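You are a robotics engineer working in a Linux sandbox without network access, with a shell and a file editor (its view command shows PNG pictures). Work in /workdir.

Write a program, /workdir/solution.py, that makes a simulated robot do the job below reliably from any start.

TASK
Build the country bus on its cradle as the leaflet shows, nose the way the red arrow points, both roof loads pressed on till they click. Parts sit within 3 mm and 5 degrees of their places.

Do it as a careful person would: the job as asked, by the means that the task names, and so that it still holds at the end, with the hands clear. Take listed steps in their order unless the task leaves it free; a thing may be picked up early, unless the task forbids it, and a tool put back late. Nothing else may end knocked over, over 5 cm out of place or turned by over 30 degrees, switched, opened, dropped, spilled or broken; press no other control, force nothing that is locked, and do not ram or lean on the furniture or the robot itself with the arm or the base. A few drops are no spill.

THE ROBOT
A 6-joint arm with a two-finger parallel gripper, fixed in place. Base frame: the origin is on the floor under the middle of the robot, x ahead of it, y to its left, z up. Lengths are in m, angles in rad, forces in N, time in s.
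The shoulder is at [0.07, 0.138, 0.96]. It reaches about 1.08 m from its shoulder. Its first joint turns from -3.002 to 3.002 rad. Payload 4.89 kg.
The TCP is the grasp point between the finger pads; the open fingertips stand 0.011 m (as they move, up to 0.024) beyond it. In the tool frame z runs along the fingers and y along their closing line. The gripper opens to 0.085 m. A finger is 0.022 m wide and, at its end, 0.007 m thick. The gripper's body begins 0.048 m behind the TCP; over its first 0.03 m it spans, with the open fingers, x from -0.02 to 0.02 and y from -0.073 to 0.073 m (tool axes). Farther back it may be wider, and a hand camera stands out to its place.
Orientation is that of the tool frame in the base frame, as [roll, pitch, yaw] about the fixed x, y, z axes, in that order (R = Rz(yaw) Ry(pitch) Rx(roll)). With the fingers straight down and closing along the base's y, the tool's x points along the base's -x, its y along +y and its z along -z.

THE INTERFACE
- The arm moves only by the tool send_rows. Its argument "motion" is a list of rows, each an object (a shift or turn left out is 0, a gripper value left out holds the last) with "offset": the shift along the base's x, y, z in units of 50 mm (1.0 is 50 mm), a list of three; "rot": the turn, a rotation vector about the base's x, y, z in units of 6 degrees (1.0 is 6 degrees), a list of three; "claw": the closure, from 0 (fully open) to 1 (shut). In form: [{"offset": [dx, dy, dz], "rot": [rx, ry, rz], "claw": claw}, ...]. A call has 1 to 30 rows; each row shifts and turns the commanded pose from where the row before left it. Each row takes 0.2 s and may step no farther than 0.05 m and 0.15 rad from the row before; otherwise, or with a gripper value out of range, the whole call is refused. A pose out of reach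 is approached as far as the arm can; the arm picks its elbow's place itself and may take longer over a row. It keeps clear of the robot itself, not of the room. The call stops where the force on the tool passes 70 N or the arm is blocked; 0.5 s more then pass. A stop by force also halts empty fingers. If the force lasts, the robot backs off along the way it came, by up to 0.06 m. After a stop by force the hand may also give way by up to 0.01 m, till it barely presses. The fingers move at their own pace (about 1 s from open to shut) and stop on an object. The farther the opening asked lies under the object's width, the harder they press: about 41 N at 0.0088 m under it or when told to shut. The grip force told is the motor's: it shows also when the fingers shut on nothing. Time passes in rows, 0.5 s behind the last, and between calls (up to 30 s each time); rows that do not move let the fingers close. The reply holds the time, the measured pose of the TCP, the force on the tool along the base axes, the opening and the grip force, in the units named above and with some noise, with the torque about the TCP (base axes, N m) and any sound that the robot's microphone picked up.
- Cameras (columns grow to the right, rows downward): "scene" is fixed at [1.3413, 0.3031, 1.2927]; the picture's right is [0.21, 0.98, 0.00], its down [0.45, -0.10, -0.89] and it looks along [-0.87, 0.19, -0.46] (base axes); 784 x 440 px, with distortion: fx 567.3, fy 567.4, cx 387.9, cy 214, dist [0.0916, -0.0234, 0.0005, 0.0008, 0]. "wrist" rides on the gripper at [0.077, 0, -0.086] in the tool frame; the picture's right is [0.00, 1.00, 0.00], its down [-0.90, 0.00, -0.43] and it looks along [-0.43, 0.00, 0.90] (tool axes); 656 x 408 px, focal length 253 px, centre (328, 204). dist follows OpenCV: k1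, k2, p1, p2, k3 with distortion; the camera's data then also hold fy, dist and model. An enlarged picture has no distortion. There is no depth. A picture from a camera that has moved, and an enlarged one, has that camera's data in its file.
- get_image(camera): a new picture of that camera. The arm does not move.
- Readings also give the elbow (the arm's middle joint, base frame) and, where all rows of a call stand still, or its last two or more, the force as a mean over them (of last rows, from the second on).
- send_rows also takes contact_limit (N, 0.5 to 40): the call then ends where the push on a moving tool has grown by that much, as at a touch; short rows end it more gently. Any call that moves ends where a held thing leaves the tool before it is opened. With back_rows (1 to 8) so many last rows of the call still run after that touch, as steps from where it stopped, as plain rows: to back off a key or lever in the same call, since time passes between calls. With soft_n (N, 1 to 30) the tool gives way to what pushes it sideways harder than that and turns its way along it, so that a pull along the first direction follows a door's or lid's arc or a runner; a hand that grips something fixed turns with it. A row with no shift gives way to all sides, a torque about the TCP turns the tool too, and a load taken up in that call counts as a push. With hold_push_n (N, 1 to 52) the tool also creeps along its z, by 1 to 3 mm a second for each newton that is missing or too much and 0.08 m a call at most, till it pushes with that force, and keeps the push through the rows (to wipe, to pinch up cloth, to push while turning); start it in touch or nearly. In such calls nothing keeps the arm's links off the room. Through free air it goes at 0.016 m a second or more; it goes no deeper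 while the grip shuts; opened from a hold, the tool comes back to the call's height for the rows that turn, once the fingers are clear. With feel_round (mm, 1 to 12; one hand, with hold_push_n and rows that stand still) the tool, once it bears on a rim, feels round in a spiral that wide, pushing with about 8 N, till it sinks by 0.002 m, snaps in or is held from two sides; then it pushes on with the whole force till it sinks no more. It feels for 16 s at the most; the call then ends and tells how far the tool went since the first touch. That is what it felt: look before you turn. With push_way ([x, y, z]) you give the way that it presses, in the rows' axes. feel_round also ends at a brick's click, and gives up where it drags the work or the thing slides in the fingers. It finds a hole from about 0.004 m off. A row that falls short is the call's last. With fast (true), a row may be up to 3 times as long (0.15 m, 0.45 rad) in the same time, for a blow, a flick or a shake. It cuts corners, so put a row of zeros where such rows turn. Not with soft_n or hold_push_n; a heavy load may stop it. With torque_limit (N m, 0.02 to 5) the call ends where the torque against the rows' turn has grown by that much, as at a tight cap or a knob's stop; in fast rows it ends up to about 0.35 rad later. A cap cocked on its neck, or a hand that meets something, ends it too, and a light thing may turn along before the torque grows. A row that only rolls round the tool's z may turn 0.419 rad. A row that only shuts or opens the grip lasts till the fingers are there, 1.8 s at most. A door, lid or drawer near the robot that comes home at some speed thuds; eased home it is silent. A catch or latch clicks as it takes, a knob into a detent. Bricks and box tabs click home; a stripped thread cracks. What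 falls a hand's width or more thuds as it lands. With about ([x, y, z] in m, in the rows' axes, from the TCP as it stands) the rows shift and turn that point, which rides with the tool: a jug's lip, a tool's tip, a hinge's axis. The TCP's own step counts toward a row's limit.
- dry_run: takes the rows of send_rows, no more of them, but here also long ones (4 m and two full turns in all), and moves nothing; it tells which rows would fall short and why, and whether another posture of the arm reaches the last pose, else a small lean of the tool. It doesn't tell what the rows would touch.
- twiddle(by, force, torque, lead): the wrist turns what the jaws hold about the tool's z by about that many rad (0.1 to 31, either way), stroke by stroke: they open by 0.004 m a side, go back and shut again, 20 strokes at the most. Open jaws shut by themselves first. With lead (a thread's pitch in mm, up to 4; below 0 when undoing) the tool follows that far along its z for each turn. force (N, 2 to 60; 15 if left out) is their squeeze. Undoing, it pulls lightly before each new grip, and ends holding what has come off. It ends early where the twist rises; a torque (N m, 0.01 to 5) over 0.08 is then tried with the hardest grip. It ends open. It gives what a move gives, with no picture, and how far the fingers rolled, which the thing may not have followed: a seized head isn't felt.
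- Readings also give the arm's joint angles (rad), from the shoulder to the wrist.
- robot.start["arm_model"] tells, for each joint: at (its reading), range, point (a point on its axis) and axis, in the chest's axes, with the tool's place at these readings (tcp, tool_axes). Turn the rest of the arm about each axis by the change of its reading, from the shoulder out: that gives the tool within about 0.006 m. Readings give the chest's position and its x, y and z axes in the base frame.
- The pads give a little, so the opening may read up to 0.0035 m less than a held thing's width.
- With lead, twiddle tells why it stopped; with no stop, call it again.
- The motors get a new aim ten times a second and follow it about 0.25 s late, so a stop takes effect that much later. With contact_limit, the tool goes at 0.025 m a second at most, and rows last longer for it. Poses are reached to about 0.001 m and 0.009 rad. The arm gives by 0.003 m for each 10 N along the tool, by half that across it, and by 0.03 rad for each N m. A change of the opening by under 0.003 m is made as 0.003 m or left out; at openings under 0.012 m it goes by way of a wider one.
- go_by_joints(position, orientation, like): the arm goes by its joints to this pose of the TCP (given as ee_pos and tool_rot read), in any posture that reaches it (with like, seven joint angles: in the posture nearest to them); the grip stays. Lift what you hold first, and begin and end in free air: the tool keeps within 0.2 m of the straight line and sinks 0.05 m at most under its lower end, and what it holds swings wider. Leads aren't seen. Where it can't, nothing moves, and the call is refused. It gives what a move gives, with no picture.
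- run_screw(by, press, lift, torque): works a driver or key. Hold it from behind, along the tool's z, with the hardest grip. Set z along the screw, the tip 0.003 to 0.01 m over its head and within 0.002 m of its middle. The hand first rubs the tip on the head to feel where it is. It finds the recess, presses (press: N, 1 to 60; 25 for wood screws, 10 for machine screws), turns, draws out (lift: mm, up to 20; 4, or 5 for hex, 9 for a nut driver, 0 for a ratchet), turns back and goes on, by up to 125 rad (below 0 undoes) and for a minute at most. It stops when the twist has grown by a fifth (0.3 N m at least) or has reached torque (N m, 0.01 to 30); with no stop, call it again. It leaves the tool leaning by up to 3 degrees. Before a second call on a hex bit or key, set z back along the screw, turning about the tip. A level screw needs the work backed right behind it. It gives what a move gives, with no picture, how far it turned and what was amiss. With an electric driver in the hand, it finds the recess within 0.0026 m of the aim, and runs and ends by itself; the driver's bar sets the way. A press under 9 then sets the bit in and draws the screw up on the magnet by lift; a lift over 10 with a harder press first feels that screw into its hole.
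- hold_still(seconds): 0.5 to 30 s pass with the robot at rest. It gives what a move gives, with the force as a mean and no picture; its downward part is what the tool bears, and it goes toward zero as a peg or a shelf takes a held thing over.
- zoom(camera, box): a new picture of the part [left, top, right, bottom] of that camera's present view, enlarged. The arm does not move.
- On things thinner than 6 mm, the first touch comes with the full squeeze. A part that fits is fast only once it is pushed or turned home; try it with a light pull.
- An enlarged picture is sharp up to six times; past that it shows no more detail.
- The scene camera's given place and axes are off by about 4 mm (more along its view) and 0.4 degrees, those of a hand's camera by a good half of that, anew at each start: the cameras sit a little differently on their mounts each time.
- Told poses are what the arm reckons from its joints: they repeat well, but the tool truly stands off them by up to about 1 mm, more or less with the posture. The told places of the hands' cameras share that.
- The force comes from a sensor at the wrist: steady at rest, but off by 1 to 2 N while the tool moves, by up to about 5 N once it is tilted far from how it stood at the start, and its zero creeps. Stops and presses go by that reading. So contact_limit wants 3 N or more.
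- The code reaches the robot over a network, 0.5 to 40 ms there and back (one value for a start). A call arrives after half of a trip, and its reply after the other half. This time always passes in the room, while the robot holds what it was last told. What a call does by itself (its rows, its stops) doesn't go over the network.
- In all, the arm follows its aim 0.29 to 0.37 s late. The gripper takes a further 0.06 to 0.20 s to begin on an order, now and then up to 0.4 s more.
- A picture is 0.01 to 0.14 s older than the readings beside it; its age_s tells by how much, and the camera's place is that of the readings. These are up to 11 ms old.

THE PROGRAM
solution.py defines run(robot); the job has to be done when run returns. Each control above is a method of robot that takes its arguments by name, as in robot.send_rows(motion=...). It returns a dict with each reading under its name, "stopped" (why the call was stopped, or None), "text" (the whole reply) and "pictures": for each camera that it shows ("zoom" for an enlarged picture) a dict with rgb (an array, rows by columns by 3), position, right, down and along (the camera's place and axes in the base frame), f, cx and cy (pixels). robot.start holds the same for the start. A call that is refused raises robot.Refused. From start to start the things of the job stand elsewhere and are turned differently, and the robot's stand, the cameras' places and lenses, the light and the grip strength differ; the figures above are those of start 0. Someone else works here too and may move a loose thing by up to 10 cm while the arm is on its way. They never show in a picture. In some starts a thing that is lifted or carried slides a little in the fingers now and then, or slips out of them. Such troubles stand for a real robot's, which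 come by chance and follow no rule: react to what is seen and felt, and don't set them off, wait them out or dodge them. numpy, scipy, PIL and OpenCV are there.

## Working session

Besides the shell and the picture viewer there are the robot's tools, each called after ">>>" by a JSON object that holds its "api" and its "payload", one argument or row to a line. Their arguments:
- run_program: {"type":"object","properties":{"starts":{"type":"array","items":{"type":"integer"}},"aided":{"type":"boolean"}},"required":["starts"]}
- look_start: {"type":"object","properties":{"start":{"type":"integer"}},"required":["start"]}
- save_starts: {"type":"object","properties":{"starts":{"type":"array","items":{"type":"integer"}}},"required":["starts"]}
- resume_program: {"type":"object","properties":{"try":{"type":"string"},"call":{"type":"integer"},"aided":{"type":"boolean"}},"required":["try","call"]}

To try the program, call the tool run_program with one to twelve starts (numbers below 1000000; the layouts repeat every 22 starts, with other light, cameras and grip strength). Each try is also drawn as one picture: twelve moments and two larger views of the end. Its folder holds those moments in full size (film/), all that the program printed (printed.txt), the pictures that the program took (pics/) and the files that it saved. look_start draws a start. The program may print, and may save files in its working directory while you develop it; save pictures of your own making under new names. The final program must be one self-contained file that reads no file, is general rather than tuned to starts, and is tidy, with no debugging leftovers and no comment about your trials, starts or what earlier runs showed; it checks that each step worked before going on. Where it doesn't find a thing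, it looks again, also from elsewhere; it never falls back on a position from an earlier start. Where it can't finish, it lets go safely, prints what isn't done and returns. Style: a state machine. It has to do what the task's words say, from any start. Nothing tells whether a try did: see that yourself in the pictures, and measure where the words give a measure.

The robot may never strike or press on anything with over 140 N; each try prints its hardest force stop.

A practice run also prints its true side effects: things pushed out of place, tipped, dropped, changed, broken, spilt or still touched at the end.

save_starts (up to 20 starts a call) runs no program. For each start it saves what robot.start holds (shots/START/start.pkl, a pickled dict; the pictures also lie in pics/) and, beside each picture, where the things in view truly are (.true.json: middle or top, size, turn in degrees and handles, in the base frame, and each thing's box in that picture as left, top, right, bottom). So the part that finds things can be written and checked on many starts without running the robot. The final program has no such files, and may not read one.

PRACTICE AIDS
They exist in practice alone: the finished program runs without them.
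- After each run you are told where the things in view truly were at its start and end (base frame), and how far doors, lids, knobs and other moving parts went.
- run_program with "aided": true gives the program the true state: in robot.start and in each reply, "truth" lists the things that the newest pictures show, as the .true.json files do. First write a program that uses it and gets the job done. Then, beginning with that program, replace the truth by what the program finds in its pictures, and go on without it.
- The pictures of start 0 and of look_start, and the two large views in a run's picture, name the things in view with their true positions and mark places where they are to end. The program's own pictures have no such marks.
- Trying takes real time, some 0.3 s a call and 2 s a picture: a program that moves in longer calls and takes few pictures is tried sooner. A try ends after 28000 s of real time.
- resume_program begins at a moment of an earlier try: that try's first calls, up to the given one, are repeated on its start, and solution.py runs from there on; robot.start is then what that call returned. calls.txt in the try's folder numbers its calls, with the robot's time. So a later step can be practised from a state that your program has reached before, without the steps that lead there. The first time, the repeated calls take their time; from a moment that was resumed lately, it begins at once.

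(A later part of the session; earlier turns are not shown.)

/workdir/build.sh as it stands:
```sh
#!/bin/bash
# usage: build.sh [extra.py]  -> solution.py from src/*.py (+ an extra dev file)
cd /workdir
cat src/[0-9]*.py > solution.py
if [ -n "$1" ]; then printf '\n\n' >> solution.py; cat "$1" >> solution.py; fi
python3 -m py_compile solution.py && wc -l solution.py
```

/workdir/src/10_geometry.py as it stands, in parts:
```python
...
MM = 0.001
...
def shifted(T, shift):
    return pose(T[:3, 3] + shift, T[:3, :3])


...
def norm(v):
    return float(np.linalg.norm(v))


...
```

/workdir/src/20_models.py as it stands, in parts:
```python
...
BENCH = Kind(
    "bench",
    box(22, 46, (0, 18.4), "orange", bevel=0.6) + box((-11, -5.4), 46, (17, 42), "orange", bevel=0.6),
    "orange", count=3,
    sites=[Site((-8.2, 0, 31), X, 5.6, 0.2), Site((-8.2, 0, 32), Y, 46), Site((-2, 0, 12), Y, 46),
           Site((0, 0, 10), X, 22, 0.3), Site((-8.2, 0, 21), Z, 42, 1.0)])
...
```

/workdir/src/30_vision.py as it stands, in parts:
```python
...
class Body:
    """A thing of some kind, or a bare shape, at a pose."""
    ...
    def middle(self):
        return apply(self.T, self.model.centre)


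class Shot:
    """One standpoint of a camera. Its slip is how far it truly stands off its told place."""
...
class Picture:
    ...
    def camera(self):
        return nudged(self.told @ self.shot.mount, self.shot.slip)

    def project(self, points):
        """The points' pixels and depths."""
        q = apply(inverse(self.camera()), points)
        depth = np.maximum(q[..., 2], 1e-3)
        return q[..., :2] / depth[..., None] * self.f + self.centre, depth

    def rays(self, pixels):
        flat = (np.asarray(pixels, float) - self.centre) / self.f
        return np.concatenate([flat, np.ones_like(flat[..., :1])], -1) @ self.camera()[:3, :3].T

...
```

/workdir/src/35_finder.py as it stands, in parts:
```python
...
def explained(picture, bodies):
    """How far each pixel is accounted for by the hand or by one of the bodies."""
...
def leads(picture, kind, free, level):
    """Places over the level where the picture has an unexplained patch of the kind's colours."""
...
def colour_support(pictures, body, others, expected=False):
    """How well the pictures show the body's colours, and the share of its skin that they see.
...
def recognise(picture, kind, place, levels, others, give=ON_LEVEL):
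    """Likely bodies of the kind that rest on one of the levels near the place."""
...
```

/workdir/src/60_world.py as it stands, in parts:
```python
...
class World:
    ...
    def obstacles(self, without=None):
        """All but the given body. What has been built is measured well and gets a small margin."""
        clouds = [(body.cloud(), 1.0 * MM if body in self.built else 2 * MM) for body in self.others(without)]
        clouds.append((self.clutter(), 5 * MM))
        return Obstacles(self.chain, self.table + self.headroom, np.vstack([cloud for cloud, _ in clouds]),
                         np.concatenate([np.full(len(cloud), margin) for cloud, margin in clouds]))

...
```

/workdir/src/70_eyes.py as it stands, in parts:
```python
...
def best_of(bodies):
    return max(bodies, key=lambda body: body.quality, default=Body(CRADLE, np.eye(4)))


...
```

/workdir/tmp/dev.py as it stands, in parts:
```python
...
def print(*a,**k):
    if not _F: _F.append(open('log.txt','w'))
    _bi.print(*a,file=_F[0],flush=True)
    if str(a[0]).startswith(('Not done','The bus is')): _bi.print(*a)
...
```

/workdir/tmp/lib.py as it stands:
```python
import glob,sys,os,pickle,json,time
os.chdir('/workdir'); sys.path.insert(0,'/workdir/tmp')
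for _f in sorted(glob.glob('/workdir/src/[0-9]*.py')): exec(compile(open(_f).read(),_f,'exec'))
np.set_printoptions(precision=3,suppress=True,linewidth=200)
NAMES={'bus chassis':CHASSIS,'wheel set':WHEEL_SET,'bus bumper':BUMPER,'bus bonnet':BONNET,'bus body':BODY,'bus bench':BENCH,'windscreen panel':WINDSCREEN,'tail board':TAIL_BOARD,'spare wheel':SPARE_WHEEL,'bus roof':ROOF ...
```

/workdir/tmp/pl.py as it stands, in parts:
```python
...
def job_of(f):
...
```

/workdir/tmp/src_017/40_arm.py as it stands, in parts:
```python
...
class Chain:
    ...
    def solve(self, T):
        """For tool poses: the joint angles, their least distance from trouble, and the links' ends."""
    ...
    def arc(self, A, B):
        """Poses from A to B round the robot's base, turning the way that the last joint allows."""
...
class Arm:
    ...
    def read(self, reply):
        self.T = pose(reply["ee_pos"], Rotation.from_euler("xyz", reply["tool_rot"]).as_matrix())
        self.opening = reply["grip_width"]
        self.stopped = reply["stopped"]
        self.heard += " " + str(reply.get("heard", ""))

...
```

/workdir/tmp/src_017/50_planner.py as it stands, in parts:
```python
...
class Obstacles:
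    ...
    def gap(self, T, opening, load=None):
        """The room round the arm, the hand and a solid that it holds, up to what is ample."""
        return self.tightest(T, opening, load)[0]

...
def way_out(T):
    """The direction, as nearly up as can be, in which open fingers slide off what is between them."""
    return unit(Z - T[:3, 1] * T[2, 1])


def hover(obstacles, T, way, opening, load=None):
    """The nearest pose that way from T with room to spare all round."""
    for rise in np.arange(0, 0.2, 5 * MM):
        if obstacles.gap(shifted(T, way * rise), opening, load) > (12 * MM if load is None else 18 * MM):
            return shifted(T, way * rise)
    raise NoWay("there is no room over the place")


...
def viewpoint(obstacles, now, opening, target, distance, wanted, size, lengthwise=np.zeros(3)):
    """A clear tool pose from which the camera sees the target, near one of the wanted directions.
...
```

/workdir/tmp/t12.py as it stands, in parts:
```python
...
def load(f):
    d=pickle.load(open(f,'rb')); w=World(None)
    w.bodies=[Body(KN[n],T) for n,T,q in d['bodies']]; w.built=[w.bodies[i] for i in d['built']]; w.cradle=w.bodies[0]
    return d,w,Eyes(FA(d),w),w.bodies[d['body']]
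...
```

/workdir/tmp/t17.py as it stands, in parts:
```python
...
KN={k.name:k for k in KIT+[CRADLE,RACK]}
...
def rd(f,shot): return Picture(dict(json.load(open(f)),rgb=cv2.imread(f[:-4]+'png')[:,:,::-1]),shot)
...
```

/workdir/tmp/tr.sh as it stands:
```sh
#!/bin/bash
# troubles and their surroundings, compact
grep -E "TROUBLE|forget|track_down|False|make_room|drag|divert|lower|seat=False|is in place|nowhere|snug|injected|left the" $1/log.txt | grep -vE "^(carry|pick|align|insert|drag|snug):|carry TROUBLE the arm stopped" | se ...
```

```bash
cd /workdir && bash tmp/tr.sh runs/017_start108 140 | tail -14; ls runs/017_start108/ov | tail -8 | tr '\n' ' '; ls runs/017_start108/snap | tail -3; ls runs/017_start110/snap | tail -3
```

```text
[ 460.4 #379] track_down body False lacks False 
[ 484.5 #394] plan body -> pick w58 c0.6+1.8+2.7 lean 43>70 open 72 seat=False tip
  OK body
  OK bench
  OK bench
[ 655.7 #491] stop: injected: DROP
[ 655.7 #491] forget bench [677.91 695.39 873.88]
[ 682.5 #509] inspect bench False q 0.23 [691.98 627.61 750.99] up [ 1. 0. -0.01] 
[ 688.6 #511] track_down bench False lacks True 
[ 696.5 #518] inspect bench False q 0.28 [691.94 626.41 751.03] up [ 1. -0. -0.] 
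[ 756.9 #551] inspect bench False q 0.35 [690.03 626.69 750.98] up [1. 0.01 0. ] 
[ 779.3 #565] inspect bench False q 0.32 [691.64 627.83 751.15] up [1. 0. 0.] 
[ 848.3 #603] track_down bench True lacks True 
The bench is nowhere to be seen.
0480_ver_bench.jpg 0483_insp_bench.jpg 0509_insp_bench.jpg 0518_insp_bench.jpg 0551_insp_bench.jpg 0565_insp_bench.jpg 0582_insp_bench.jpg 0588_insp_bench.jpg 0475_held.pkl
0483_plan.pkl
relief.pkl
0225_held.pkl
0237_plan.pkl
relief.pkl
```

```bash
cd /workdir && export OMP_NUM_THREADS=1 && cat > tmp/t20.py <<'EOF'
exec(open('/workdir/tmp/t17.py').read().split("if __name__")[0])
def world_of(run):
    f=sorted(glob.glob(run+'/snap/*_plan.pkl'))[-1]; d=pickle.load(open(f,'rb'))
    return d,[Body(KN[n],T) for n,T,q in d['bodies']]
run='runs/017_start108'; d,B=world_of(run); B.pop(d['body'])
place=np.array([.691,.627,.755])
fs=sorted(glob.glob(run+'/pics/*_zoom.json'),key=lambda f:int(os.path.basename(f).split('_')[0]))
for f in fs[-60:]:
    n=int(os.path.basename(f).split('_')[0]); p=rd(f,Shot(d['mount']))
    u=p.project(place)[0]
    if norm(u-p.size/2)>80: continue
    ws=sorted([g for g in glob.glob(run+'/pics/*_wrist.json') if int(os.path.basename(g).split('_')[0])<=n],key=lambda f:int(os.path.basename(f).split('_')[0]))[-1]
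    w=rd(ws,p.shot); c=[w.project(p.camera()[:3,3]+p.rays(x))[0] for x in (np.zeros(2),p.size)]
    l,t,r,b=np.round(np.r_[c[0],c[1]]).astype(int).clip(0)
    p.grey=w.grey*p.rgb.mean((0,1))/w.rgb[t:b,l:r].mean((0,1))
    bb=best_of(recognise(p,BENCH,place,[.74],B)); print(n,round(bb.quality,2),bb.middle(),bb.T[2,:3],colour_support([p],bb,B), len(leads(w,BENCH,1-explained(w,B),.74)))
EOF
python3 tmp/t20.py
```

```text
541 0.8 [0.691 0.627 0.751] [ 1.     0.    -0.003] (0.9953107152981682, np.float64(0.30910121069429536)) 18
546 0.65 [0.692 0.628 0.751] [ 1.     0.001 -0.006] (0.9704293568221644, np.float64(0.30061685508666236)) 22
550 0.79 [0.692 0.627 0.751] [ 1.     0.    -0.004] (0.9904911421658303, np.float64(0.31224772676937573)) 13
553 0.75 [0.691 0.628 0.751] [ 1.     0.    -0.002] (0.9892814116889855, np.float64(0.3086059869922593)) 11
558 0.77 [0.692 0.626 0.751] [ 1.    -0.002 -0.004] (0.9926553200603923, np.float64(0.3150053545039806)) 5
562 0.74 [0.692 0.627 0.751] [ 1.    -0.    -0.003] (0.9360346627569051, np.float64(0.30657031077016633)) 1
594 0.79 [0.692 0.627 0.751] [ 1.     0.    -0.002] (0.975709031401242, np.float64(0.3088263640411121)) 12
597 0.78 [0.692 0.627 0.751] [ 1.     0.    -0.004] (0.9893818697207667, np.float64(0.312337530868431)) 12
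600 0.61 [0.691 0.627 0.751] [ 1.    -0.002 -0.002] (0.9964103191038846, np.float64(0.3135210226911787)) 24
605 0.76 [0.692 0.628 0.751] [1.    0.002 0.003] (0.996100255276822, np.float64(0.3001233818561033)) 28
608 0.8 [0.692 0.628 0.751] [ 1.    -0.    -0.004] (0.9901441277237447, np.float64(0.31217137922046134)) 13
611 0.75 [0.692 0.627 0.751] [ 1.    -0.001 -0.002] (0.980415124811369, np.float64(0.30898421386446673)) 11
625 0.76 [0.692 0.627 0.751] [ 1.    -0.001 -0.005] (0.9909163306587969, np.float64(0.3030858211897156)) 4
629 0.79 [0.692 0.627 0.751] [ 1.     0.001 -0.004] (0.9861145887816953, np.float64(0.3067385914521625)) 2
632 0.69 [0.692 0.626 0.751] [ 1.     0.    -0.004] (0.9969878255634939, np.float64(0.2713337739932581)) 15
635 0.79 [0.692 0.627 0.751] [ 1.    -0.    -0.003] (0.9887410770247841, np.float64(0.3066510660652159)) 2
```

```bash
cd /workdir && ./build.sh tmp/dev.py
```

```text
2612 solution.py
```

>>> {"api": "run_program", "payload": {
  "starts": [112,113,114,115,116,117]
}}

```text
start 112: the program ran to its end; ended at 945 s after 642 calls; force stops 0; side effects: none; picture: runs/018_start112/film.png
truly, at the start (base frame, m): bus chassis middle [0.434, 0.373, 0.759], turned 16.0 degrees; wheel set middle [0.376, 0.658, 0.76], turned -110.0 degrees; wheel set middle [0.292, 0.702, 0.76], turned 37.0 degrees; bus bumper middle [0.274, 0.439, 0.747], turned 16.0 degrees; bus bonnet middle [0.115, 0.653, 0.754], turned 113.0 degrees; bus body middle [0.777, 0.513, 0.755], turned 84.0 degrees; bus bench middle [0.652, 0.734, 0.761], turned -140.0 degrees; bus bench middle [0.56, 0.662, 0.761], turned 180.0 degrees; bus bench middle [0.657, 0.353, 0.761], turned 58.0 degrees; windscreen panel middle [0.573, 0.565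, 0.78], turned 0.0 degrees; tail board middle [0.61, 0.481, 0.774], turned 92.0 degrees; spare wheel middle [0.675, 0.495, 0.746], turned -30.0 degrees; bus roof middle [0.066, 0.442, 0.753], turned -92.0 degrees; toy milk churn middle [0.523, 0.465, 0.753], turned 131.0 degrees; toy coffee sack middle [0.78, 0.651, 0.757], turned -94.0 degrees; balcony shutter middle [-0.037, 0.68, 0.777], turned 0.0 degrees
truly, at the end (base frame, m): bus chassis middle [0.38, 0.574, 0.785], turned 0.0 degrees; wheel set middle [0.311, 0.573, 0.776], turned 180.0 degrees; wheel set middle [0.465, 0.574, 0.776], turned 0.0 degrees; bus bumper middle [0.491, 0.574, 0.784], turned 0.0 degrees; bus bonnet middle [0.466, 0.574, 0.811], turned 0.0 degrees; bus body middle [0.349, 0.575, 0.812], turned 0.0 degrees; bus bench middle [0.349, 0.575, 0.827], turned 0.0 degrees; bus bench middle [0.307, 0.575, 0.827], turned 0.0 degrees; bus bench middle [0.391, 0.575, 0.827], turned 0.0 degrees; windscreen panel middle [0.428, 0.575, 0.84], turned 0.0 degrees; tail board middle [0.261, 0.575, 0.84], turned 0.0 degrees; bus roof middle [0.349, 0.576, 0.881], turned 0.0 degrees; toy milk churn middle [0.379, 0.576, 0.898], turned -80.0 degrees; toy coffee sack middle [0.309, 0.575, 0.897], turned 113.0 degrees; leaflet middle [0.425, 0.87, 0.873], turned 0.0 degrees
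The bus is built.

start 113: the program ran to its end; ended at 853 s after 589 calls; force stops 0; side effects: none; picture: runs/018_start113/film.png
truly, at the start (base frame, m): bus chassis middle [0.371, 0.377, 0.759], turned -127.0 degrees; wheel set middle [0.038, 0.595, 0.76], turned 133.0 degrees; wheel set middle [0.183, 0.734, 0.76], turned -6.0 degrees; bus bumper middle [0.075, 0.503, 0.747], turned 51.0 degrees; bus bonnet middle [0.239, 0.401, 0.754], turned 167.0 degrees; bus body middle [0.726, 0.501, 0.755], turned -151.0 degrees; bus bench middle [0.536, 0.73, 0.761], turned -152.0 degrees; bus bench middle [0.511, 0.541, 0.761], turned -139.0 degrees; bus bench middle [0.353, 0.741, 0.761], turned -134.0 degrees; windscreen panel middle [0.523, 0.615, 0.78], turned 0.0 degrees; tail board middle [0.574, 0.469, 0.774], turned -155.0 degrees; spare wheel middle [0.637, 0.701, 0.755], turned -162.0 degrees; bus roof middle [0.057, 0.768, 0.753], turned -74.0 degrees; toy milk churn middle [0.266, 0.742, 0.753], turned -21.0 degrees; toy coffee sack middle [0.691, 0.742, 0.757], turned -111.0 degrees; baluster middle [-0.082, 0.66, 0.765], turned 0.0 degrees
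truly, at the end (base frame, m): bus chassis middle [0.33, 0.625, 0.785], turned 0.0 degrees; wheel set middle [0.415, 0.625, 0.776], turned 0.0 degrees; wheel set middle [0.262, 0.625, 0.776], turned -180.0 degrees; bus bumper middle [0.441, 0.625, 0.784], turned 0.0 degrees; bus bonnet middle [0.417, 0.625, 0.811], turned 0.0 degrees; bus body middle [0.299, 0.625, 0.812], turned 0.0 degrees; bus bench middle [0.341, 0.625, 0.827], turned 0.0 degrees; bus bench middle [0.3, 0.625, 0.827], turned 0.0 degrees; bus bench middle [0.257, 0.625, 0.827], turned 0.0 degrees; windscreen panel middle [0.378, 0.625, 0.84], turned 0.0 degrees; tail board middle [0.212, 0.625, 0.84], turned 0.0 degrees; bus roof middle [0.299, 0.625, 0.881], turned 0.0 degrees; toy milk churn middle [0.329, 0.625, 0.898], turned -85.0 degrees; toy coffee sack middle [0.259, 0.625, 0.897], turned -96.0 degrees; leaflet middle [0.412, 0.915, 0.873], turned -4.0 degrees
The bus is built.

start 114: the program ran to its end; ended at 1146 s after 761 calls; force stops 0; side effects: none; picture: runs/018_start114/film.png
truly, at the start (base frame, m): bus chassis middle [0.413, 0.47, 0.759], turned 60.0 degrees; wheel set middle [0.264, 0.479, 0.76], turned 116.0 degrees; wheel set middle [0.6, 0.56, 0.76], turned 165.0 degrees; bus bumper middle [0.188, 0.681, 0.747], turned 56.0 degrees; bus bonnet middle [0.048, 0.59, 0.754], turned -8.0 degrees; bus body middle [0.811, 0.556, 0.755], turned -103.0 degrees; bus bench middle [0.692, 0.506, 0.761], turned 26.0 degrees; bus bench middle [0.556, 0.791, 0.761], turned -112.0 degrees; bus bench middle [0.786, 0.719, 0.761], turned 10.0 degrees; windscreen panel middle [0.623, 0.665, 0.78], turned 0.0 degrees; tail board middle [0.672, 0.412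, 0.774], turned 128.0 degrees; spare wheel middle [0.621, 0.729, 0.755], turned -126.0 degrees; bus roof middle [0.146, 0.884, 0.753], turned -95.0 degrees; toy milk churn middle [0.517, 0.46, 0.753], turned -80.0 degrees; toy coffee sack middle [0.753, 0.787, 0.757], turned 168.0 degrees
truly, at the end (base frame, m): bus chassis middle [0.429, 0.675, 0.785], turned 0.0 degrees; wheel set middle [0.361, 0.674, 0.776], turned 0.0 degrees; wheel set middle [0.515, 0.675, 0.776], turned 0.0 degrees; bus bumper middle [0.541, 0.675, 0.784], turned 0.0 degrees; bus bonnet middle [0.517, 0.675, 0.811], turned 0.0 degrees; bus body middle [0.398, 0.675, 0.812], turned 179.0 degrees; bus bench middle [0.398, 0.675, 0.827], turned -1.0 degrees; bus bench middle [0.356, 0.675, 0.827], turned 0.0 degrees; bus bench middle [0.44, 0.674, 0.827], turned -1.0 degrees; windscreen panel middle [0.478, 0.674, 0.84], turned -1.0 degrees; tail board middle [0.311, 0.676, 0.84], turned -1.0 degrees; spare wheel middle [0.307, 0.676, 0.833], turned 179.0 degrees; bus roof middle [0.399, 0.675, 0.881], turned -1.0 degrees; toy milk churn middle [0.429, 0.674, 0.898], turned -68.0 degrees; toy coffee sack middle [0.359, 0.675, 0.897], turned 92.0 degrees; leaflet middle [0.451, 0.974, 0.873], turned -2.0 degrees
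The bus is built.

start 115: the program ran to its end; ended at 198 s after 137 calls; force stops 0; side effects: none; picture: runs/018_start115/film.png
truly, at the start (base frame, m): bus chassis middle [0.393, 0.475, 0.759], turned 3.0 degrees; wheel set middle [0.24, 0.376, 0.76], turned -177.0 degrees; wheel set middle [0.375, 0.35, 0.76], turned 141.0 degrees; bus bumper middle [0.002, 0.502, 0.747], turned 118.0 degrees; bus bonnet middle [0.158, 0.452, 0.754], turned 84.0 degrees; bus body middle [0.675, 0.41, 0.755], turned 119.0 degrees; bus bench middle [0.591, 0.693, 0.761], turned 179.0 degrees; bus bench middle [0.473, 0.392, 0.761], turned 7.0 degrees; bus bench middle [0.676, 0.702, 0.761], turned -24.0 degrees; windscreen panel middle [0.573, 0.565, 0.78], turned 0.0 degrees; tail board middle [0.395, 0.697, 0.774], turned -32.0 degrees; spare wheel middle [0.491, 0.723, 0.756], turned 177.0 degrees; bus roof middle [0.123, 0.604, 0.753], turned -103.0 degrees; toy milk churn middle [0.502, 0.328, 0.753], turned 53.0 degrees; toy coffee sack middle [0.76, 0.613, 0.757], turned -135.0 degrees; baluster middle [-0.158, 0.61, 0.765], turned 0.0 degrees
truly, at the end (base frame, m): bus chassis middle [0.392, 0.455, 0.759], turned -180.0 degrees; wheel set middle [0.24, 0.376, 0.76], turned -177.0 degrees; wheel set middle [0.375, 0.35, 0.76], turned 141.0 degrees; bus bumper middle [0.002, 0.502, 0.747], turned 118.0 degrees; bus bonnet middle [0.158, 0.452, 0.754], turned 84.0 degrees; bus body middle [0.675, 0.41, 0.755], turned 119.0 degrees; bus bench middle [0.591, 0.693, 0.761], turned 179.0 degrees; bus bench middle [0.473, 0.392, 0.761], turned 7.0 degrees; bus bench middle [0.676, 0.702, 0.761], turned -24.0 degrees; windscreen panel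 middle [0.573, 0.565, 0.78], turned 0.0 degrees; tail board middle [0.395, 0.697, 0.774], turned -32.0 degrees; spare wheel middle [0.491, 0.723, 0.756], turned 177.0 degrees; bus roof middle [0.123, 0.604, 0.753], turned -103.0 degrees; toy milk churn middle [0.502, 0.328, 0.753], turned 53.0 degrees; toy coffee sack middle [0.76, 0.613, 0.757], turned -135.0 degrees
Not done: chassis, wheel set, wheel set, bumper, bonnet, body, bench, bench, bench, tail board, windscreen, spare wheel, roof, sack, churn

start 116: the program ran to its end; ended at 1025 s after 679 calls; force stops 0; side effects: none; picture: runs/018_start116/film.png
truly, at the start (base frame, m): bus chassis middle [0.189, 0.394, 0.759], turned 96.0 degrees; wheel set middle [0.273, 0.391, 0.76], turned 79.0 degrees; wheel set middle [0.056, 0.5, 0.76], turned 88.0 degrees; bus bumper middle [0.048, 0.428, 0.747], turned 76.0 degrees; bus bonnet middle [0.249, 0.756, 0.754], turned -17.0 degrees; bus body middle [0.695, 0.489, 0.755], turned 68.0 degrees; bus bench middle [0.451, 0.398, 0.761], turned 166.0 degrees; bus bench middle [0.575, 0.503, 0.761], turned -91.0 degrees; bus bench middle [0.702, 0.636, 0.761], turned 112.0 degrees; windscreen panel middle [0.473, 0.615, 0.78], turned 0.0 degrees; tail board middle [0.45, 0.73, 0.774], turned 77.0 degrees; spare wheel middle [0.364, 0.784, 0.755], turned -116.0 degrees; bus roof middle [0.03, 0.672, 0.753], turned -35.0 degrees; toy milk churn middle [0.278, 0.512, 0.753], turned -59.0 degrees; toy coffee sack middle [0.392, 0.552, 0.757], turned 60.0 degrees
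truly, at the end (base frame, m): bus chassis middle [0.279, 0.625, 0.785], turned 0.0 degrees; wheel set middle [0.364, 0.625, 0.776], turned -1.0 degrees; wheel set middle [0.212, 0.626, 0.776], turned 0.0 degrees; bus bumper middle [0.391, 0.625, 0.784], turned 0.0 degrees; bus bonnet middle [0.367, 0.625, 0.811], turned 0.0 degrees; bus body middle [0.248, 0.625, 0.812], turned 0.0 degrees; bus bench middle [0.206, 0.625, 0.827], turned -1.0 degrees; bus bench middle [0.248, 0.625, 0.827], turned -1.0 degrees; bus bench middle [0.29, 0.625, 0.827], turned 0.0 degrees; windscreen panel middle [0.327, 0.625, 0.84], turned 0.0 degrees; tail board middle [0.161, 0.625, 0.84], turned 0.0 degrees; bus roof middle [0.248, 0.626, 0.881], turned 0.0 degrees; toy milk churn middle [0.278, 0.626, 0.898], turned -90.0 degrees; toy coffee sack middle [0.208, 0.626, 0.897], turned -128.0 degrees; leaflet middle [0.326, 0.932, 0.873], turned 0.0 degrees
The bus is built.

start 117: the program ran to its end; ended at 954 s after 657 calls; force stops 0; side effects: none; picture: runs/018_start117/film.png
truly, at the start (base frame, m): bus chassis middle [0.332, 0.422, 0.759], turned 1.0 degrees; wheel set middle [0.018, 0.415, 0.76], turned -31.0 degrees; wheel set middle [0.189, 0.532, 0.76], turned 37.0 degrees; bus bumper middle [0.032, 0.755, 0.747], turned 14.0 degrees; bus bonnet middle [0.292, 0.297, 0.754], turned 168.0 degrees; bus body middle [0.802, 0.467, 0.755], turned 93.0 degrees; bus bench middle [0.452, 0.686, 0.761], turned -130.0 degrees; bus bench middle [0.671, 0.836, 0.761], turned 93.0 degrees; bus bench middle [0.53, 0.381, 0.761], turned 37.0 degrees; windscreen panel middle [0.573, 0.565, 0.78], turned 0.0 degrees; tail board middle [0.678, 0.457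, 0.774], turned 121.0 degrees; spare wheel middle [0.612, 0.486, 0.755], turned 157.0 degrees; bus roof middle [0.156, 0.653, 0.753], turned 14.0 degrees; toy milk churn middle [0.556, 0.627, 0.753], turned 91.0 degrees; toy coffee sack middle [0.593, 0.364, 0.757], turned -136.0 degrees
truly, at the end (base frame, m): bus chassis middle [0.381, 0.575, 0.785], turned 0.0 degrees; wheel set middle [0.466, 0.575, 0.776], turned -180.0 degrees; wheel set middle [0.312, 0.574, 0.776], turned 0.0 degrees; bus bumper middle [0.492, 0.574, 0.784], turned 0.0 degrees; bus bonnet middle [0.468, 0.574, 0.811], turned 0.0 degrees; bus body middle [0.35, 0.575, 0.812], turned -1.0 degrees; bus bench middle [0.308, 0.576, 0.827], turned -1.0 degrees; bus bench middle [0.393, 0.575, 0.827], turned -1.0 degrees; bus bench middle [0.35, 0.575, 0.827], turned -1.0 degrees; windscreen panel middle [0.429, 0.574, 0.84], turned -1.0 degrees; tail board middle [0.263, 0.576, 0.84], turned 0.0 degrees; spare wheel middle [0.259, 0.576, 0.833], turned 0.0 degrees; bus roof middle [0.35, 0.575, 0.881], turned 0.0 degrees; toy milk churn middle [0.38, 0.574, 0.898], turned -128.0 degrees; toy coffee sack middle [0.31, 0.575, 0.897], turned 156.0 degrees; leaflet middle [0.363, 0.869, 0.873], turned 5.0 degrees
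The bus is built.
```

```bash
cd /workdir; cut -c1-200 runs/018_start115/log.txt | head -50; for s in 112 113 114 116 117; do echo "== $s"; bash tmp/tr.sh runs/018_start$s 130 | grep -v "  OK"; done
```

```text
[  38.7 #21]   mount [0.79 0.23 1.1  0.1  0.13 0.32] cradle [380.62 574.62 740.53] -0.03
[  38.7 #21] locate  -> survey cpu 15.0 
[ 110.3 #89]   mount [ 0.93 -0.7   1.68  0.08  0.13  0.35] cradle [380.53 574.65 739.92] -0.08
[ 110.3 #89] survey  -> find cpu 15.6 cradle:0.84 rack:0.50 chassis:0.66 body:0.66 bench:0.79 bench:0.71 bench:0.73 windscreen:0.51 wheel set:0.80 spare wheel:0.92 sack:0.73 churn:0.76 roof:0.76 bonne
[ 113.2 #92]   inspect chassis True q 0.71 [392.98 475.4  758.26] up [0. 0. 1.] cpu 0.7
[ 113.2 #92] plan chassis -> pick cpu 0.4 w35 c0.0+0.0+0.0 lean 0>0 open 49 seat=True
[ 131.0 #99] pick chassis -> carry cpu 0.2 opening 34.7 of 35.0
[ 134.6 #101]    stop: injected: the held thing left the tool None F [ 0.  -0.4  0.1] w 0.0251 
[ 134.6 #101] carry TROUBLE the arm stopped: injected: the held thing left the tool
carry: the arm stopped: injected: the held thing left the tool
[ 134.6 #101]   forget chassis [379.16 575.46 829.95]
[ 136.5 #102] recover chassis -> find cpu 0.0 
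[ 138.8 #105]   track_down chassis True lacks False cpu 0.8
[ 138.8 #105] find chassis -> review cpu 0.8 
[ 151.4 #114] review chassis -> find cpu 0.4 
[ 159.6 #120]   inspect chassis True q 0.68 [398.42 458.69 757.59] up [ 0.  1. -0.] cpu 2.0
[ 159.6 #120] plan chassis -> pick cpu 1.6 w31 c1.7+0.2+6.7 lean 20>57 open 45 seat=False tip
[ 173.9 #126] pick chassis -> carry cpu 0.1 opening 30.7 of 30.8
[ 183.7 #130]   held q 0.63 [-0.07 -0.67 -0.27 -0.23  0.08  0.1 ] slip [ 0.01 -0.01  0.02] cpu 0.3
[ 186.5 #133]   held q 0.64 [-0.04 -0.65  0.02 -0.35 -0.06 -0.03] slip [-0.    0.09  0.06] cpu 0.3
[ 188.3 #134]    stop: row 5: touch 5.0 F [-2.2 -0.6 -1.7] w 0.0307 
[ 188.3 #134] insert chassis -> release cpu 0.0 [ 0.23 -0.02  0.12  0.28 -0.    0.14]
[ 192.3 #136] release chassis -> find cpu 0.0 
[ 192.3 #136]   inspect chassis False q 0.64 [391.7  456.47 757.92] up [0. 0. 1.] cpu 0.1
[ 192.3 #136]   forget chassis [391.7  456.47 757.92]
[ 192.3 #136]   track_down chassis False lacks True cpu 0.4
[ 192.3 #136] find chassis -> find cpu 0.6 
[ 192.3 #136]   track_down chassis True lacks True cpu 3.5
The chassis is nowhere to be seen.
[ 192.3 #136] find chassis -> finish cpu 3.5 
Not done: chassis, wheel set, wheel set, bumper, bonnet, body, bench, bench, bench, tail board, windscreen, spare wheel, roof, sack, churn
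[ 197.9 #137] finish chassis -> None cpu 0.0 
== 112
[ 106.2 #113] inspect spare wheel False q 0.24 [585.96 503.35 755.68] up [ 0. 1. -0.] 
[ 143.5 #136] stop: injected: DROP
[ 143.5 #136] forget chassis [428.71 426.66 830.01]
[ 152.5 #143] track_down chassis True lacks False 
[ 395.8 #292] stop: injected: DROP
[ 395.8 #292] forget bench [359.75 598.09 874.44]
[ 399.7 #297] track_down bench True lacks False 
[ 413.6 #309] plan bench -> pick w46 c0.8+0.7+2.5 lean 30>60 open 60 seat=False
[ 488.4 #356] stop: injected: DROP
[ 488.4 #356] forget bench [513.43 673.43 874.34]
[ 501.8 #367] track_down bench False lacks False 
[ 510.1 #373] plan bench -> pick w42 c1.6+1.5+0.9 lean 50>40 open 56 seat=False
[ 592.8 #423] stop: injected: DROP
[ 592.8 #423] forget bench [568.24 457.8 873.45]
[ 596.7 #427] track_down bench False lacks False 
[ 600.3 #430] plan bench -> pick w46 c0.8+1.4+1.6 lean 40>50 open 60 seat=False
[ 641.8 #455] stop: row 7: DROP
[ 641.8 #455] forget bench [412.04 434.59 873.65]
[ 645.8 #459] track_down bench False lacks False 
[ 754.8 #530] track_down spare wheel True lacks False 
[ 919.5 #627] find churn -> snug 
[ 931.2 #632] snug churn -> review (False, array([-5.39, -0.55, -1.16]))
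[ 941.2 #641] inspect wheel set False q 0.79 [312.58 574.91 776.31] up [0. 0. 1.] 
== 113
[ 170.6 #160] stop: injected: DROP
[ 170.6 #160] forget wheel set [198.51 715.32 832.53]
[ 174.7 #167] track_down wheel set False lacks False 
[ 299.2 #241] stop: injected: DROP
[ 299.2 #241] forget bonnet [265.5 441.51 844.05]
[ 303.3 #245] track_down bonnet False lacks False 
[ 457.4 #342] stop: injected: DROP
[ 457.4 #342] forget bench [439.13 699.98 873.54]
[ 461.3 #346] track_down bench True lacks False 
[ 475.6 #358] plan bench -> pick w46 c1.0+1.0+0.0 lean 4>5 open 51 seat=False
[ 511.3 #376] plan bench -> pick w46 c0.4+0.7+2.4 lean 35>65 open 60 seat=False tip
[ 668.2 #469] stop: injected: DROP
[ 668.2 #469] forget spare wheel [636.63 700.42 909.38]
[ 683.2 #485] track_down spare wheel False lacks False 
[ 828.0 #574] find churn -> snug 
[ 839.9 #579] snug churn -> review (False, array([-5.79, -0.37, -1.34]))
== 114
[ 159.9 #155] pick TROUBLE the wheel set is not where it was
[ 164.4 #159] inspect wheel set False q 0.85 [265.28 478.59 759.17] up [ 1. -0. -0.] 
[ 164.4 #159] forget wheel set [265.28 478.59 759.17]
[ 167.2 #162] track_down wheel set False lacks False 
[ 299.0 #236] stop: injected: DROP
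[ 299.0 #236] forget bonnet [259.63 672.82 844.65]
[ 303.2 #240] track_down bonnet True lacks False 
[ 437.2 #323] stop: injected: DROP
[ 437.2 #323] forget bench [621.62 564.75 872.85]
[ 441.2 #327] track_down bench False lacks False 
[ 444.6 #330] plan bench -> pick w46 c0.8+1.7+2.5 lean 30>60 open 55 seat=False
[ 516.0 #376] stop: injected: DROP
[ 516.0 #376] forget bench [728.9 720.01 872.5 ]
[ 529.3 #388] track_down bench False lacks False 
[ 541.9 #394] plan bench -> pick w42 c1.7+1.2+0.5 lean 41>30 open 56 seat=False tip
[ 635.3 #442] stop: injected: DROP
[ 635.3 #442] forget tail board [445.97 624.61 915.26]
[ 639.5 #446] track_down tail board True lacks False 
[ 816.8 #549] forget sack [383.01 687.78 938.14]
[ 828.5 #560] track_down sack True lacks False 
[ 920.0 #614] forget churn [473.94 591.03 936.24]
[ 935.3 #625] inspect churn False q 0.25 [258.63 890.22 752.27] up [ 1. -0. 0.] 
[ 950.4 #635] track_down churn False lacks False 
[ 959.7 #641] inspect churn False q 0.51 [381.14 721.28 899.23] up [ 0.73 -0. -0.68] 
[ 959.7 #641] forget churn [381.14 721.28 899.23]
[ 978.2 #659] inspect churn False q 0.38 [257.54 886.52 760.89] up [ 0.7 -0.07 0.71] 
[ 987.4 #665] inspect churn False q 0.27 [336.41 695.09 920.09] up [ 1. 0. -0.] 
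[1023.8 #692] track_down churn False lacks False 
[1033.4 #698] plan churn -> pick w26 c0.1+0.0+0.0 lean 0>0 open 40 seat=False
[1112.0 #743] find churn -> snug 
[1125.3 #748] snug churn -> review (False, array([-7.2 , -0.03, 0.09]))
== 116
[ 111.1 #118] inspect windscreen False q 0.39 [-161.36 746.67 772.77] up [-0. -0. -1.] 
[ 117.3 #121] inspect windscreen False q 0.38 [240.58 735.14 772.78] up [-0. -0. 1.] 
[ 197.4 #171] stop: injected: DROP
[ 197.4 #171] forget wheel set [136.89 577.18 838.32]
[ 201.5 #175] track_down wheel set True lacks False 
[ 313.1 #237] stop: injected: DROP
[ 313.1 #237] forget bumper [225.78 571.21 837.97]
[ 317.0 #245] track_down bumper True lacks False 
[ 332.4 #257] plan bumper -> pick w56 c1.0+1.1+2.2 lean 40>60 open 70 seat=False tip
[ 414.0 #303] stop: injected: DROP
[ 414.0 #303] forget bonnet [297.88 709.89 829.74]
[ 418.1 #307] track_down bonnet True lacks False 
[ 472.8 #344] pick TROUBLE the body is not where it was
[ 571.2 #399] stop: injected: DROP
[ 571.2 #399] forget bench [248.64 624.98 867.5 ]
[ 575.1 #404] track_down bench True lacks False 
[ 596.0 #419] plan bench -> pick w46 c0.6+0.8+5.3 lean 8>56 open 60 seat=False tip
[ 638.6 #443] plan bench -> pick w46 c0.4+0.7+2.4 lean 35>65 open 60 seat=False tip
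[ 784.9 #531] forget windscreen [327.71 624.38 884.87]
[ 788.8 #535] track_down windscreen True lacks False 
[ 828.2 #558] forget spare wheel [223.94 701.96 937.91]
[ 832.1 #563] track_down spare wheel False lacks False 
[ 914.9 #611] pick TROUBLE the sack is not where it was
[ 999.7 #664] find churn -> snug 
[1011.4 #669] snug churn -> review (False, array([-6.18, -0.63, -1.39]))
== 117
[ 137.4 #130] stop: injected: DROP
[ 137.4 #130] forget chassis [379.77 575.23 828.97]
[ 145.2 #137] track_down chassis True lacks False 
[ 283.7 #222] stop: injected: DROP
[ 283.7 #222] forget bumper [250.5 722.07 927.19]
[ 287.9 #228] track_down bumper False lacks False 
[ 291.7 #231] plan bumper -> pick w8 c2.6+0.1+0.1 lean 10>10 open 22 seat=False
[ 374.2 #283] stop: injected: DROP
[ 374.2 #283] forget bonnet [389.38 442.62 844.74]
[ 378.4 #287] track_down bonnet False lacks False 
[ 474.7 #342] stop: injected: DROP
[ 474.7 #342] forget bench [336.58 597.76 872.5 ]
[ 478.7 #346] track_down bench True lacks False 
[ 507.0 #365] stop: row 6: DROP
[ 507.0 #365] forget bench [347.81 704.58 872.67]
[ 511.0 #369] track_down bench False lacks False 
[ 585.7 #421] forget bench [667.2 830.71 901.7 ]
[ 590.1 #425] track_down bench False lacks False 
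[ 651.0 #457] forget tail board [455.87 567.32 914.53]
[ 658.2 #464] track_down tail board True lacks False 
[ 920.8 #626] insert TROUBLE the churn does not go in
```

View /workdir/runs/018_start115/film.png

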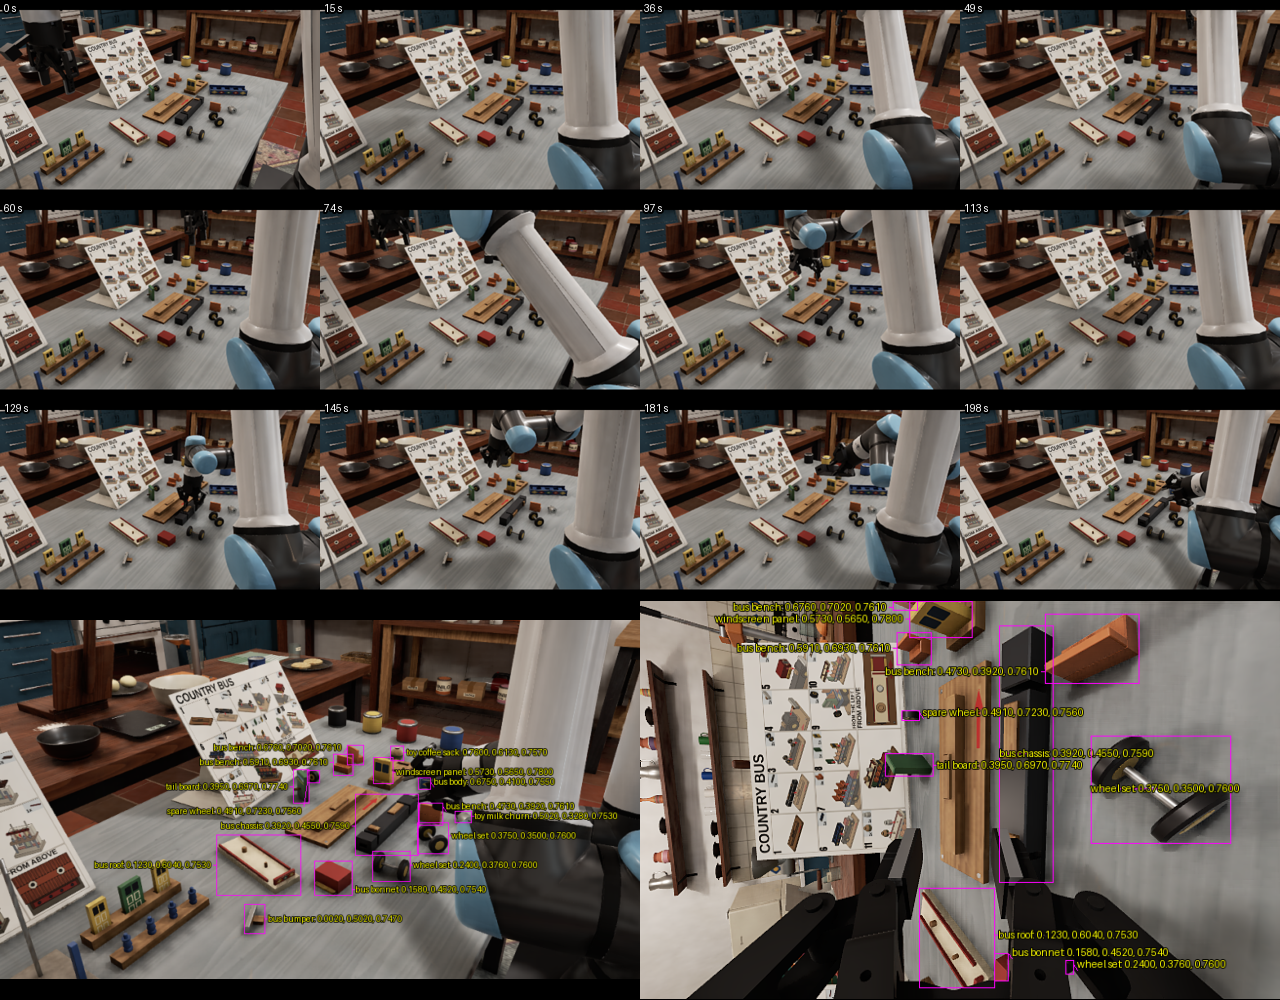

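```bash
cd /workdir && export OMP_NUM_THREADS=1 && cat tmp/pl.py; tail -4 runs/018_start115/calls.txt | cut -c1-400; ls runs/018_start115/snap
```

```text
exec(open('/workdir/tmp/lib.py').read())
KN={k.name:k for k in KIT+[CRADLE,RACK]}
class _R:
    Refused=KeyError
def job_of(f):
    d=pickle.load(open(f,'rb')); r=pickle.load(open(os.path.dirname(f)+'/relief.pkl','rb'))
    rb=_R(); rb.start=r['start']; j=Job(rb); w=j.world=World(j.arm.chain); j.eyes=Eyes(j.arm,w)
    w.bodies=[Body(KN[n],T) for n,T,q in d['bodies']]; w.built=[w.bodies[i] for i in d['built']]; w.cradle=w.bodies[0]
    w.relief=r['relief'].astype(float); w.ground=d['ground'].astype(float); w.headroom=0
    j.arm.T,j.arm.opening=d['T'],d['opening']; j.failures=d['failures']
    for s,i in zip(j.steps,d['steps']): s.body=None if i is None else w.bodies[i]
    j.step=j.steps[d['step'].index(True)]; j.body=w.bodies[d['body']]
    return j
def topview(j,extra=(),name='tmp/a.png',S=900):
    w=j.world; im=np.full((int(1.25*S),int(1.5*S),3),255,np.uint8)
    px=lambda p:(int((p[0]+0.35)*S),int((1.1-p[1])*S))
    for p in w.clutter(): cv2.circle(im,px(p),2,(200,200,200) if p[2]<w.table+.08 else (90,90,90),-1)
    for b in w.bodies:
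        for p in b.cloud()[::3]: cv2.circle(im,px(p),1,(0,0,255) if b is j.body else (0,150,0) if b in w.built else (200,100,0),-1)
    cv2.circle(im,px(w.chain.base),8,(0,0,0),2)
    for p in extra: cv2.circle(im,px(p),6,(255,0,255),2)
    cv2.imwrite(name,im[:int(1.15*S)])
134 188.3 s send_rows
135 189.8 s send_rows
136 192.3 s send_rows
137 197.9 s send_rows
0092_plan.pkl
0120_plan.pkl
0130_held.pkl
0133_held.pkl
relief.pkl
```

```bash
cd /workdir && export OMP_NUM_THREADS=1 && cat > tmp/t21.py <<'EOF'
exec(open('/workdir/tmp/pl.py').read())
j=job_of('runs/018_start115/snap/0133_held.pkl'); w=j.world; ch=w.chain
j.body.T=shifted(j.body.T,-5*MM*Z); T=shifted(j.arm.T,-5*MM*Z); way=way_out(T)
op=0.045
T=hover(w.obstacles(),shifted(T,30*MM*way),way,op); print(T, ch.solve(T)[:2], ch.ranges)
ob=w.obstacles()
E=viewpoint(ob,T,op,j.body.middle(),.27,[-Z],.12); print(E,ch.solve(E)[:2])
ob.table+=.04
for h in (0,.05,.1,.15,.2,.3):
    ends=[shifted(A,Z*max(0,T[2,3]+h-A[2,3])) for A in (T,E)]
    path=[ends[0]]+ch.arc(*ends)
    print(h,ch.solve(np.array(path))[1].round(2)); print('   ',np.array([ob.gap(A,op) for A in path]).round(3))
print(ch.solve(np.array(path))[0].round(2))
EOF
python3 tmp/t21.py
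```

```text
[[ 0.941  0.001  0.338  0.34 ]
 [-0.276 -0.574  0.771  0.377]
 [ 0.195 -0.819 -0.54   0.826]
 [ 0.     0.     0.     1.   ]] (array([ 0.258,  0.81 ,  2.696,  4.275,  0.851, -2.402]), np.float64(0.028135346811491102)) [[-2.967  2.967]
 [-1.658  1.955]
 [ 0.035  2.862]
 [-1.152  4.765]
 [-2.967  2.967]
 [-3.054  3.054]]
[[ 0.985 -0.     0.174  0.331]
 [-0.    -1.    -0.     0.469]
 [ 0.174  0.    -0.985  0.936]
 [ 0.     0.     0.     1.   ]] (array([ 0.857,  0.184,  1.968,  2.267,  1.702, -2.292]), np.float64(0.6413449288622285))
0 [0.03 0.11 0.19 0.29 0.37 0.46 0.56 0.65 0.65 0.64]
    [0.005 0.018 0.02  0.02  0.02  0.02  0.02  0.02  0.02  0.02 ]
0.05 [0.03 0.11 0.19 0.29 0.4  0.49 0.58 0.65 0.65 0.64]
    [0.02 0.02 0.02 0.02 0.02 0.02 0.02 0.02 0.02 0.02]
0.1 [0.03 0.11 0.19 0.29 0.4  0.51 0.6  0.65 0.65 0.64]
    [0.02 0.02 0.02 0.02 0.02 0.02 0.02 0.02 0.02 0.02]
0.15 [0.03 0.11 0.19 0.29 0.4  0.51 0.63 0.65 0.65 0.64]
    [0.02 0.02 0.02 0.02 0.02 0.02 0.02 0.02 0.02 0.02]
0.2 [0.03 0.11 0.19 0.29 0.4  0.51 0.63 0.65 0.65 0.64]
    [0.02 0.02 0.02 0.02 0.02 0.02 0.02 0.02 0.02 0.02]
0.3 [0.03 0.11 0.19 0.29 0.4  0.51 0.63 0.65 0.65 0.64]
    [0.02 0.02 0.02 0.02 0.02 0.02 0.02 0.02 0.02 0.02]
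[[ 0.26 -0.47  2.44  2.74  0.85 -2.4 ]
 [ 0.35 -0.44  2.36  2.64  0.98 -2.4 ]
 [ 0.44 -0.4   2.28  2.55  1.11 -2.4 ]
 [ 0.52 -0.35  2.19  2.45  1.22 -2.39]
 [ 0.59 -0.3   2.1   2.35  1.33 -2.38]
 [ 0.66 -0.24  2.01  2.24  1.42 -2.37]
 [ 0.72 -0.18  1.92  2.13  1.51 -2.35]
 [ 0.77 -0.11  1.82  2.02  1.58 -2.33]
 [ 0.82 -0.04  1.72  1.9   1.65 -2.31]
 [ 0.86  0.03  1.62  1.77  1.7  -2.29]]
```

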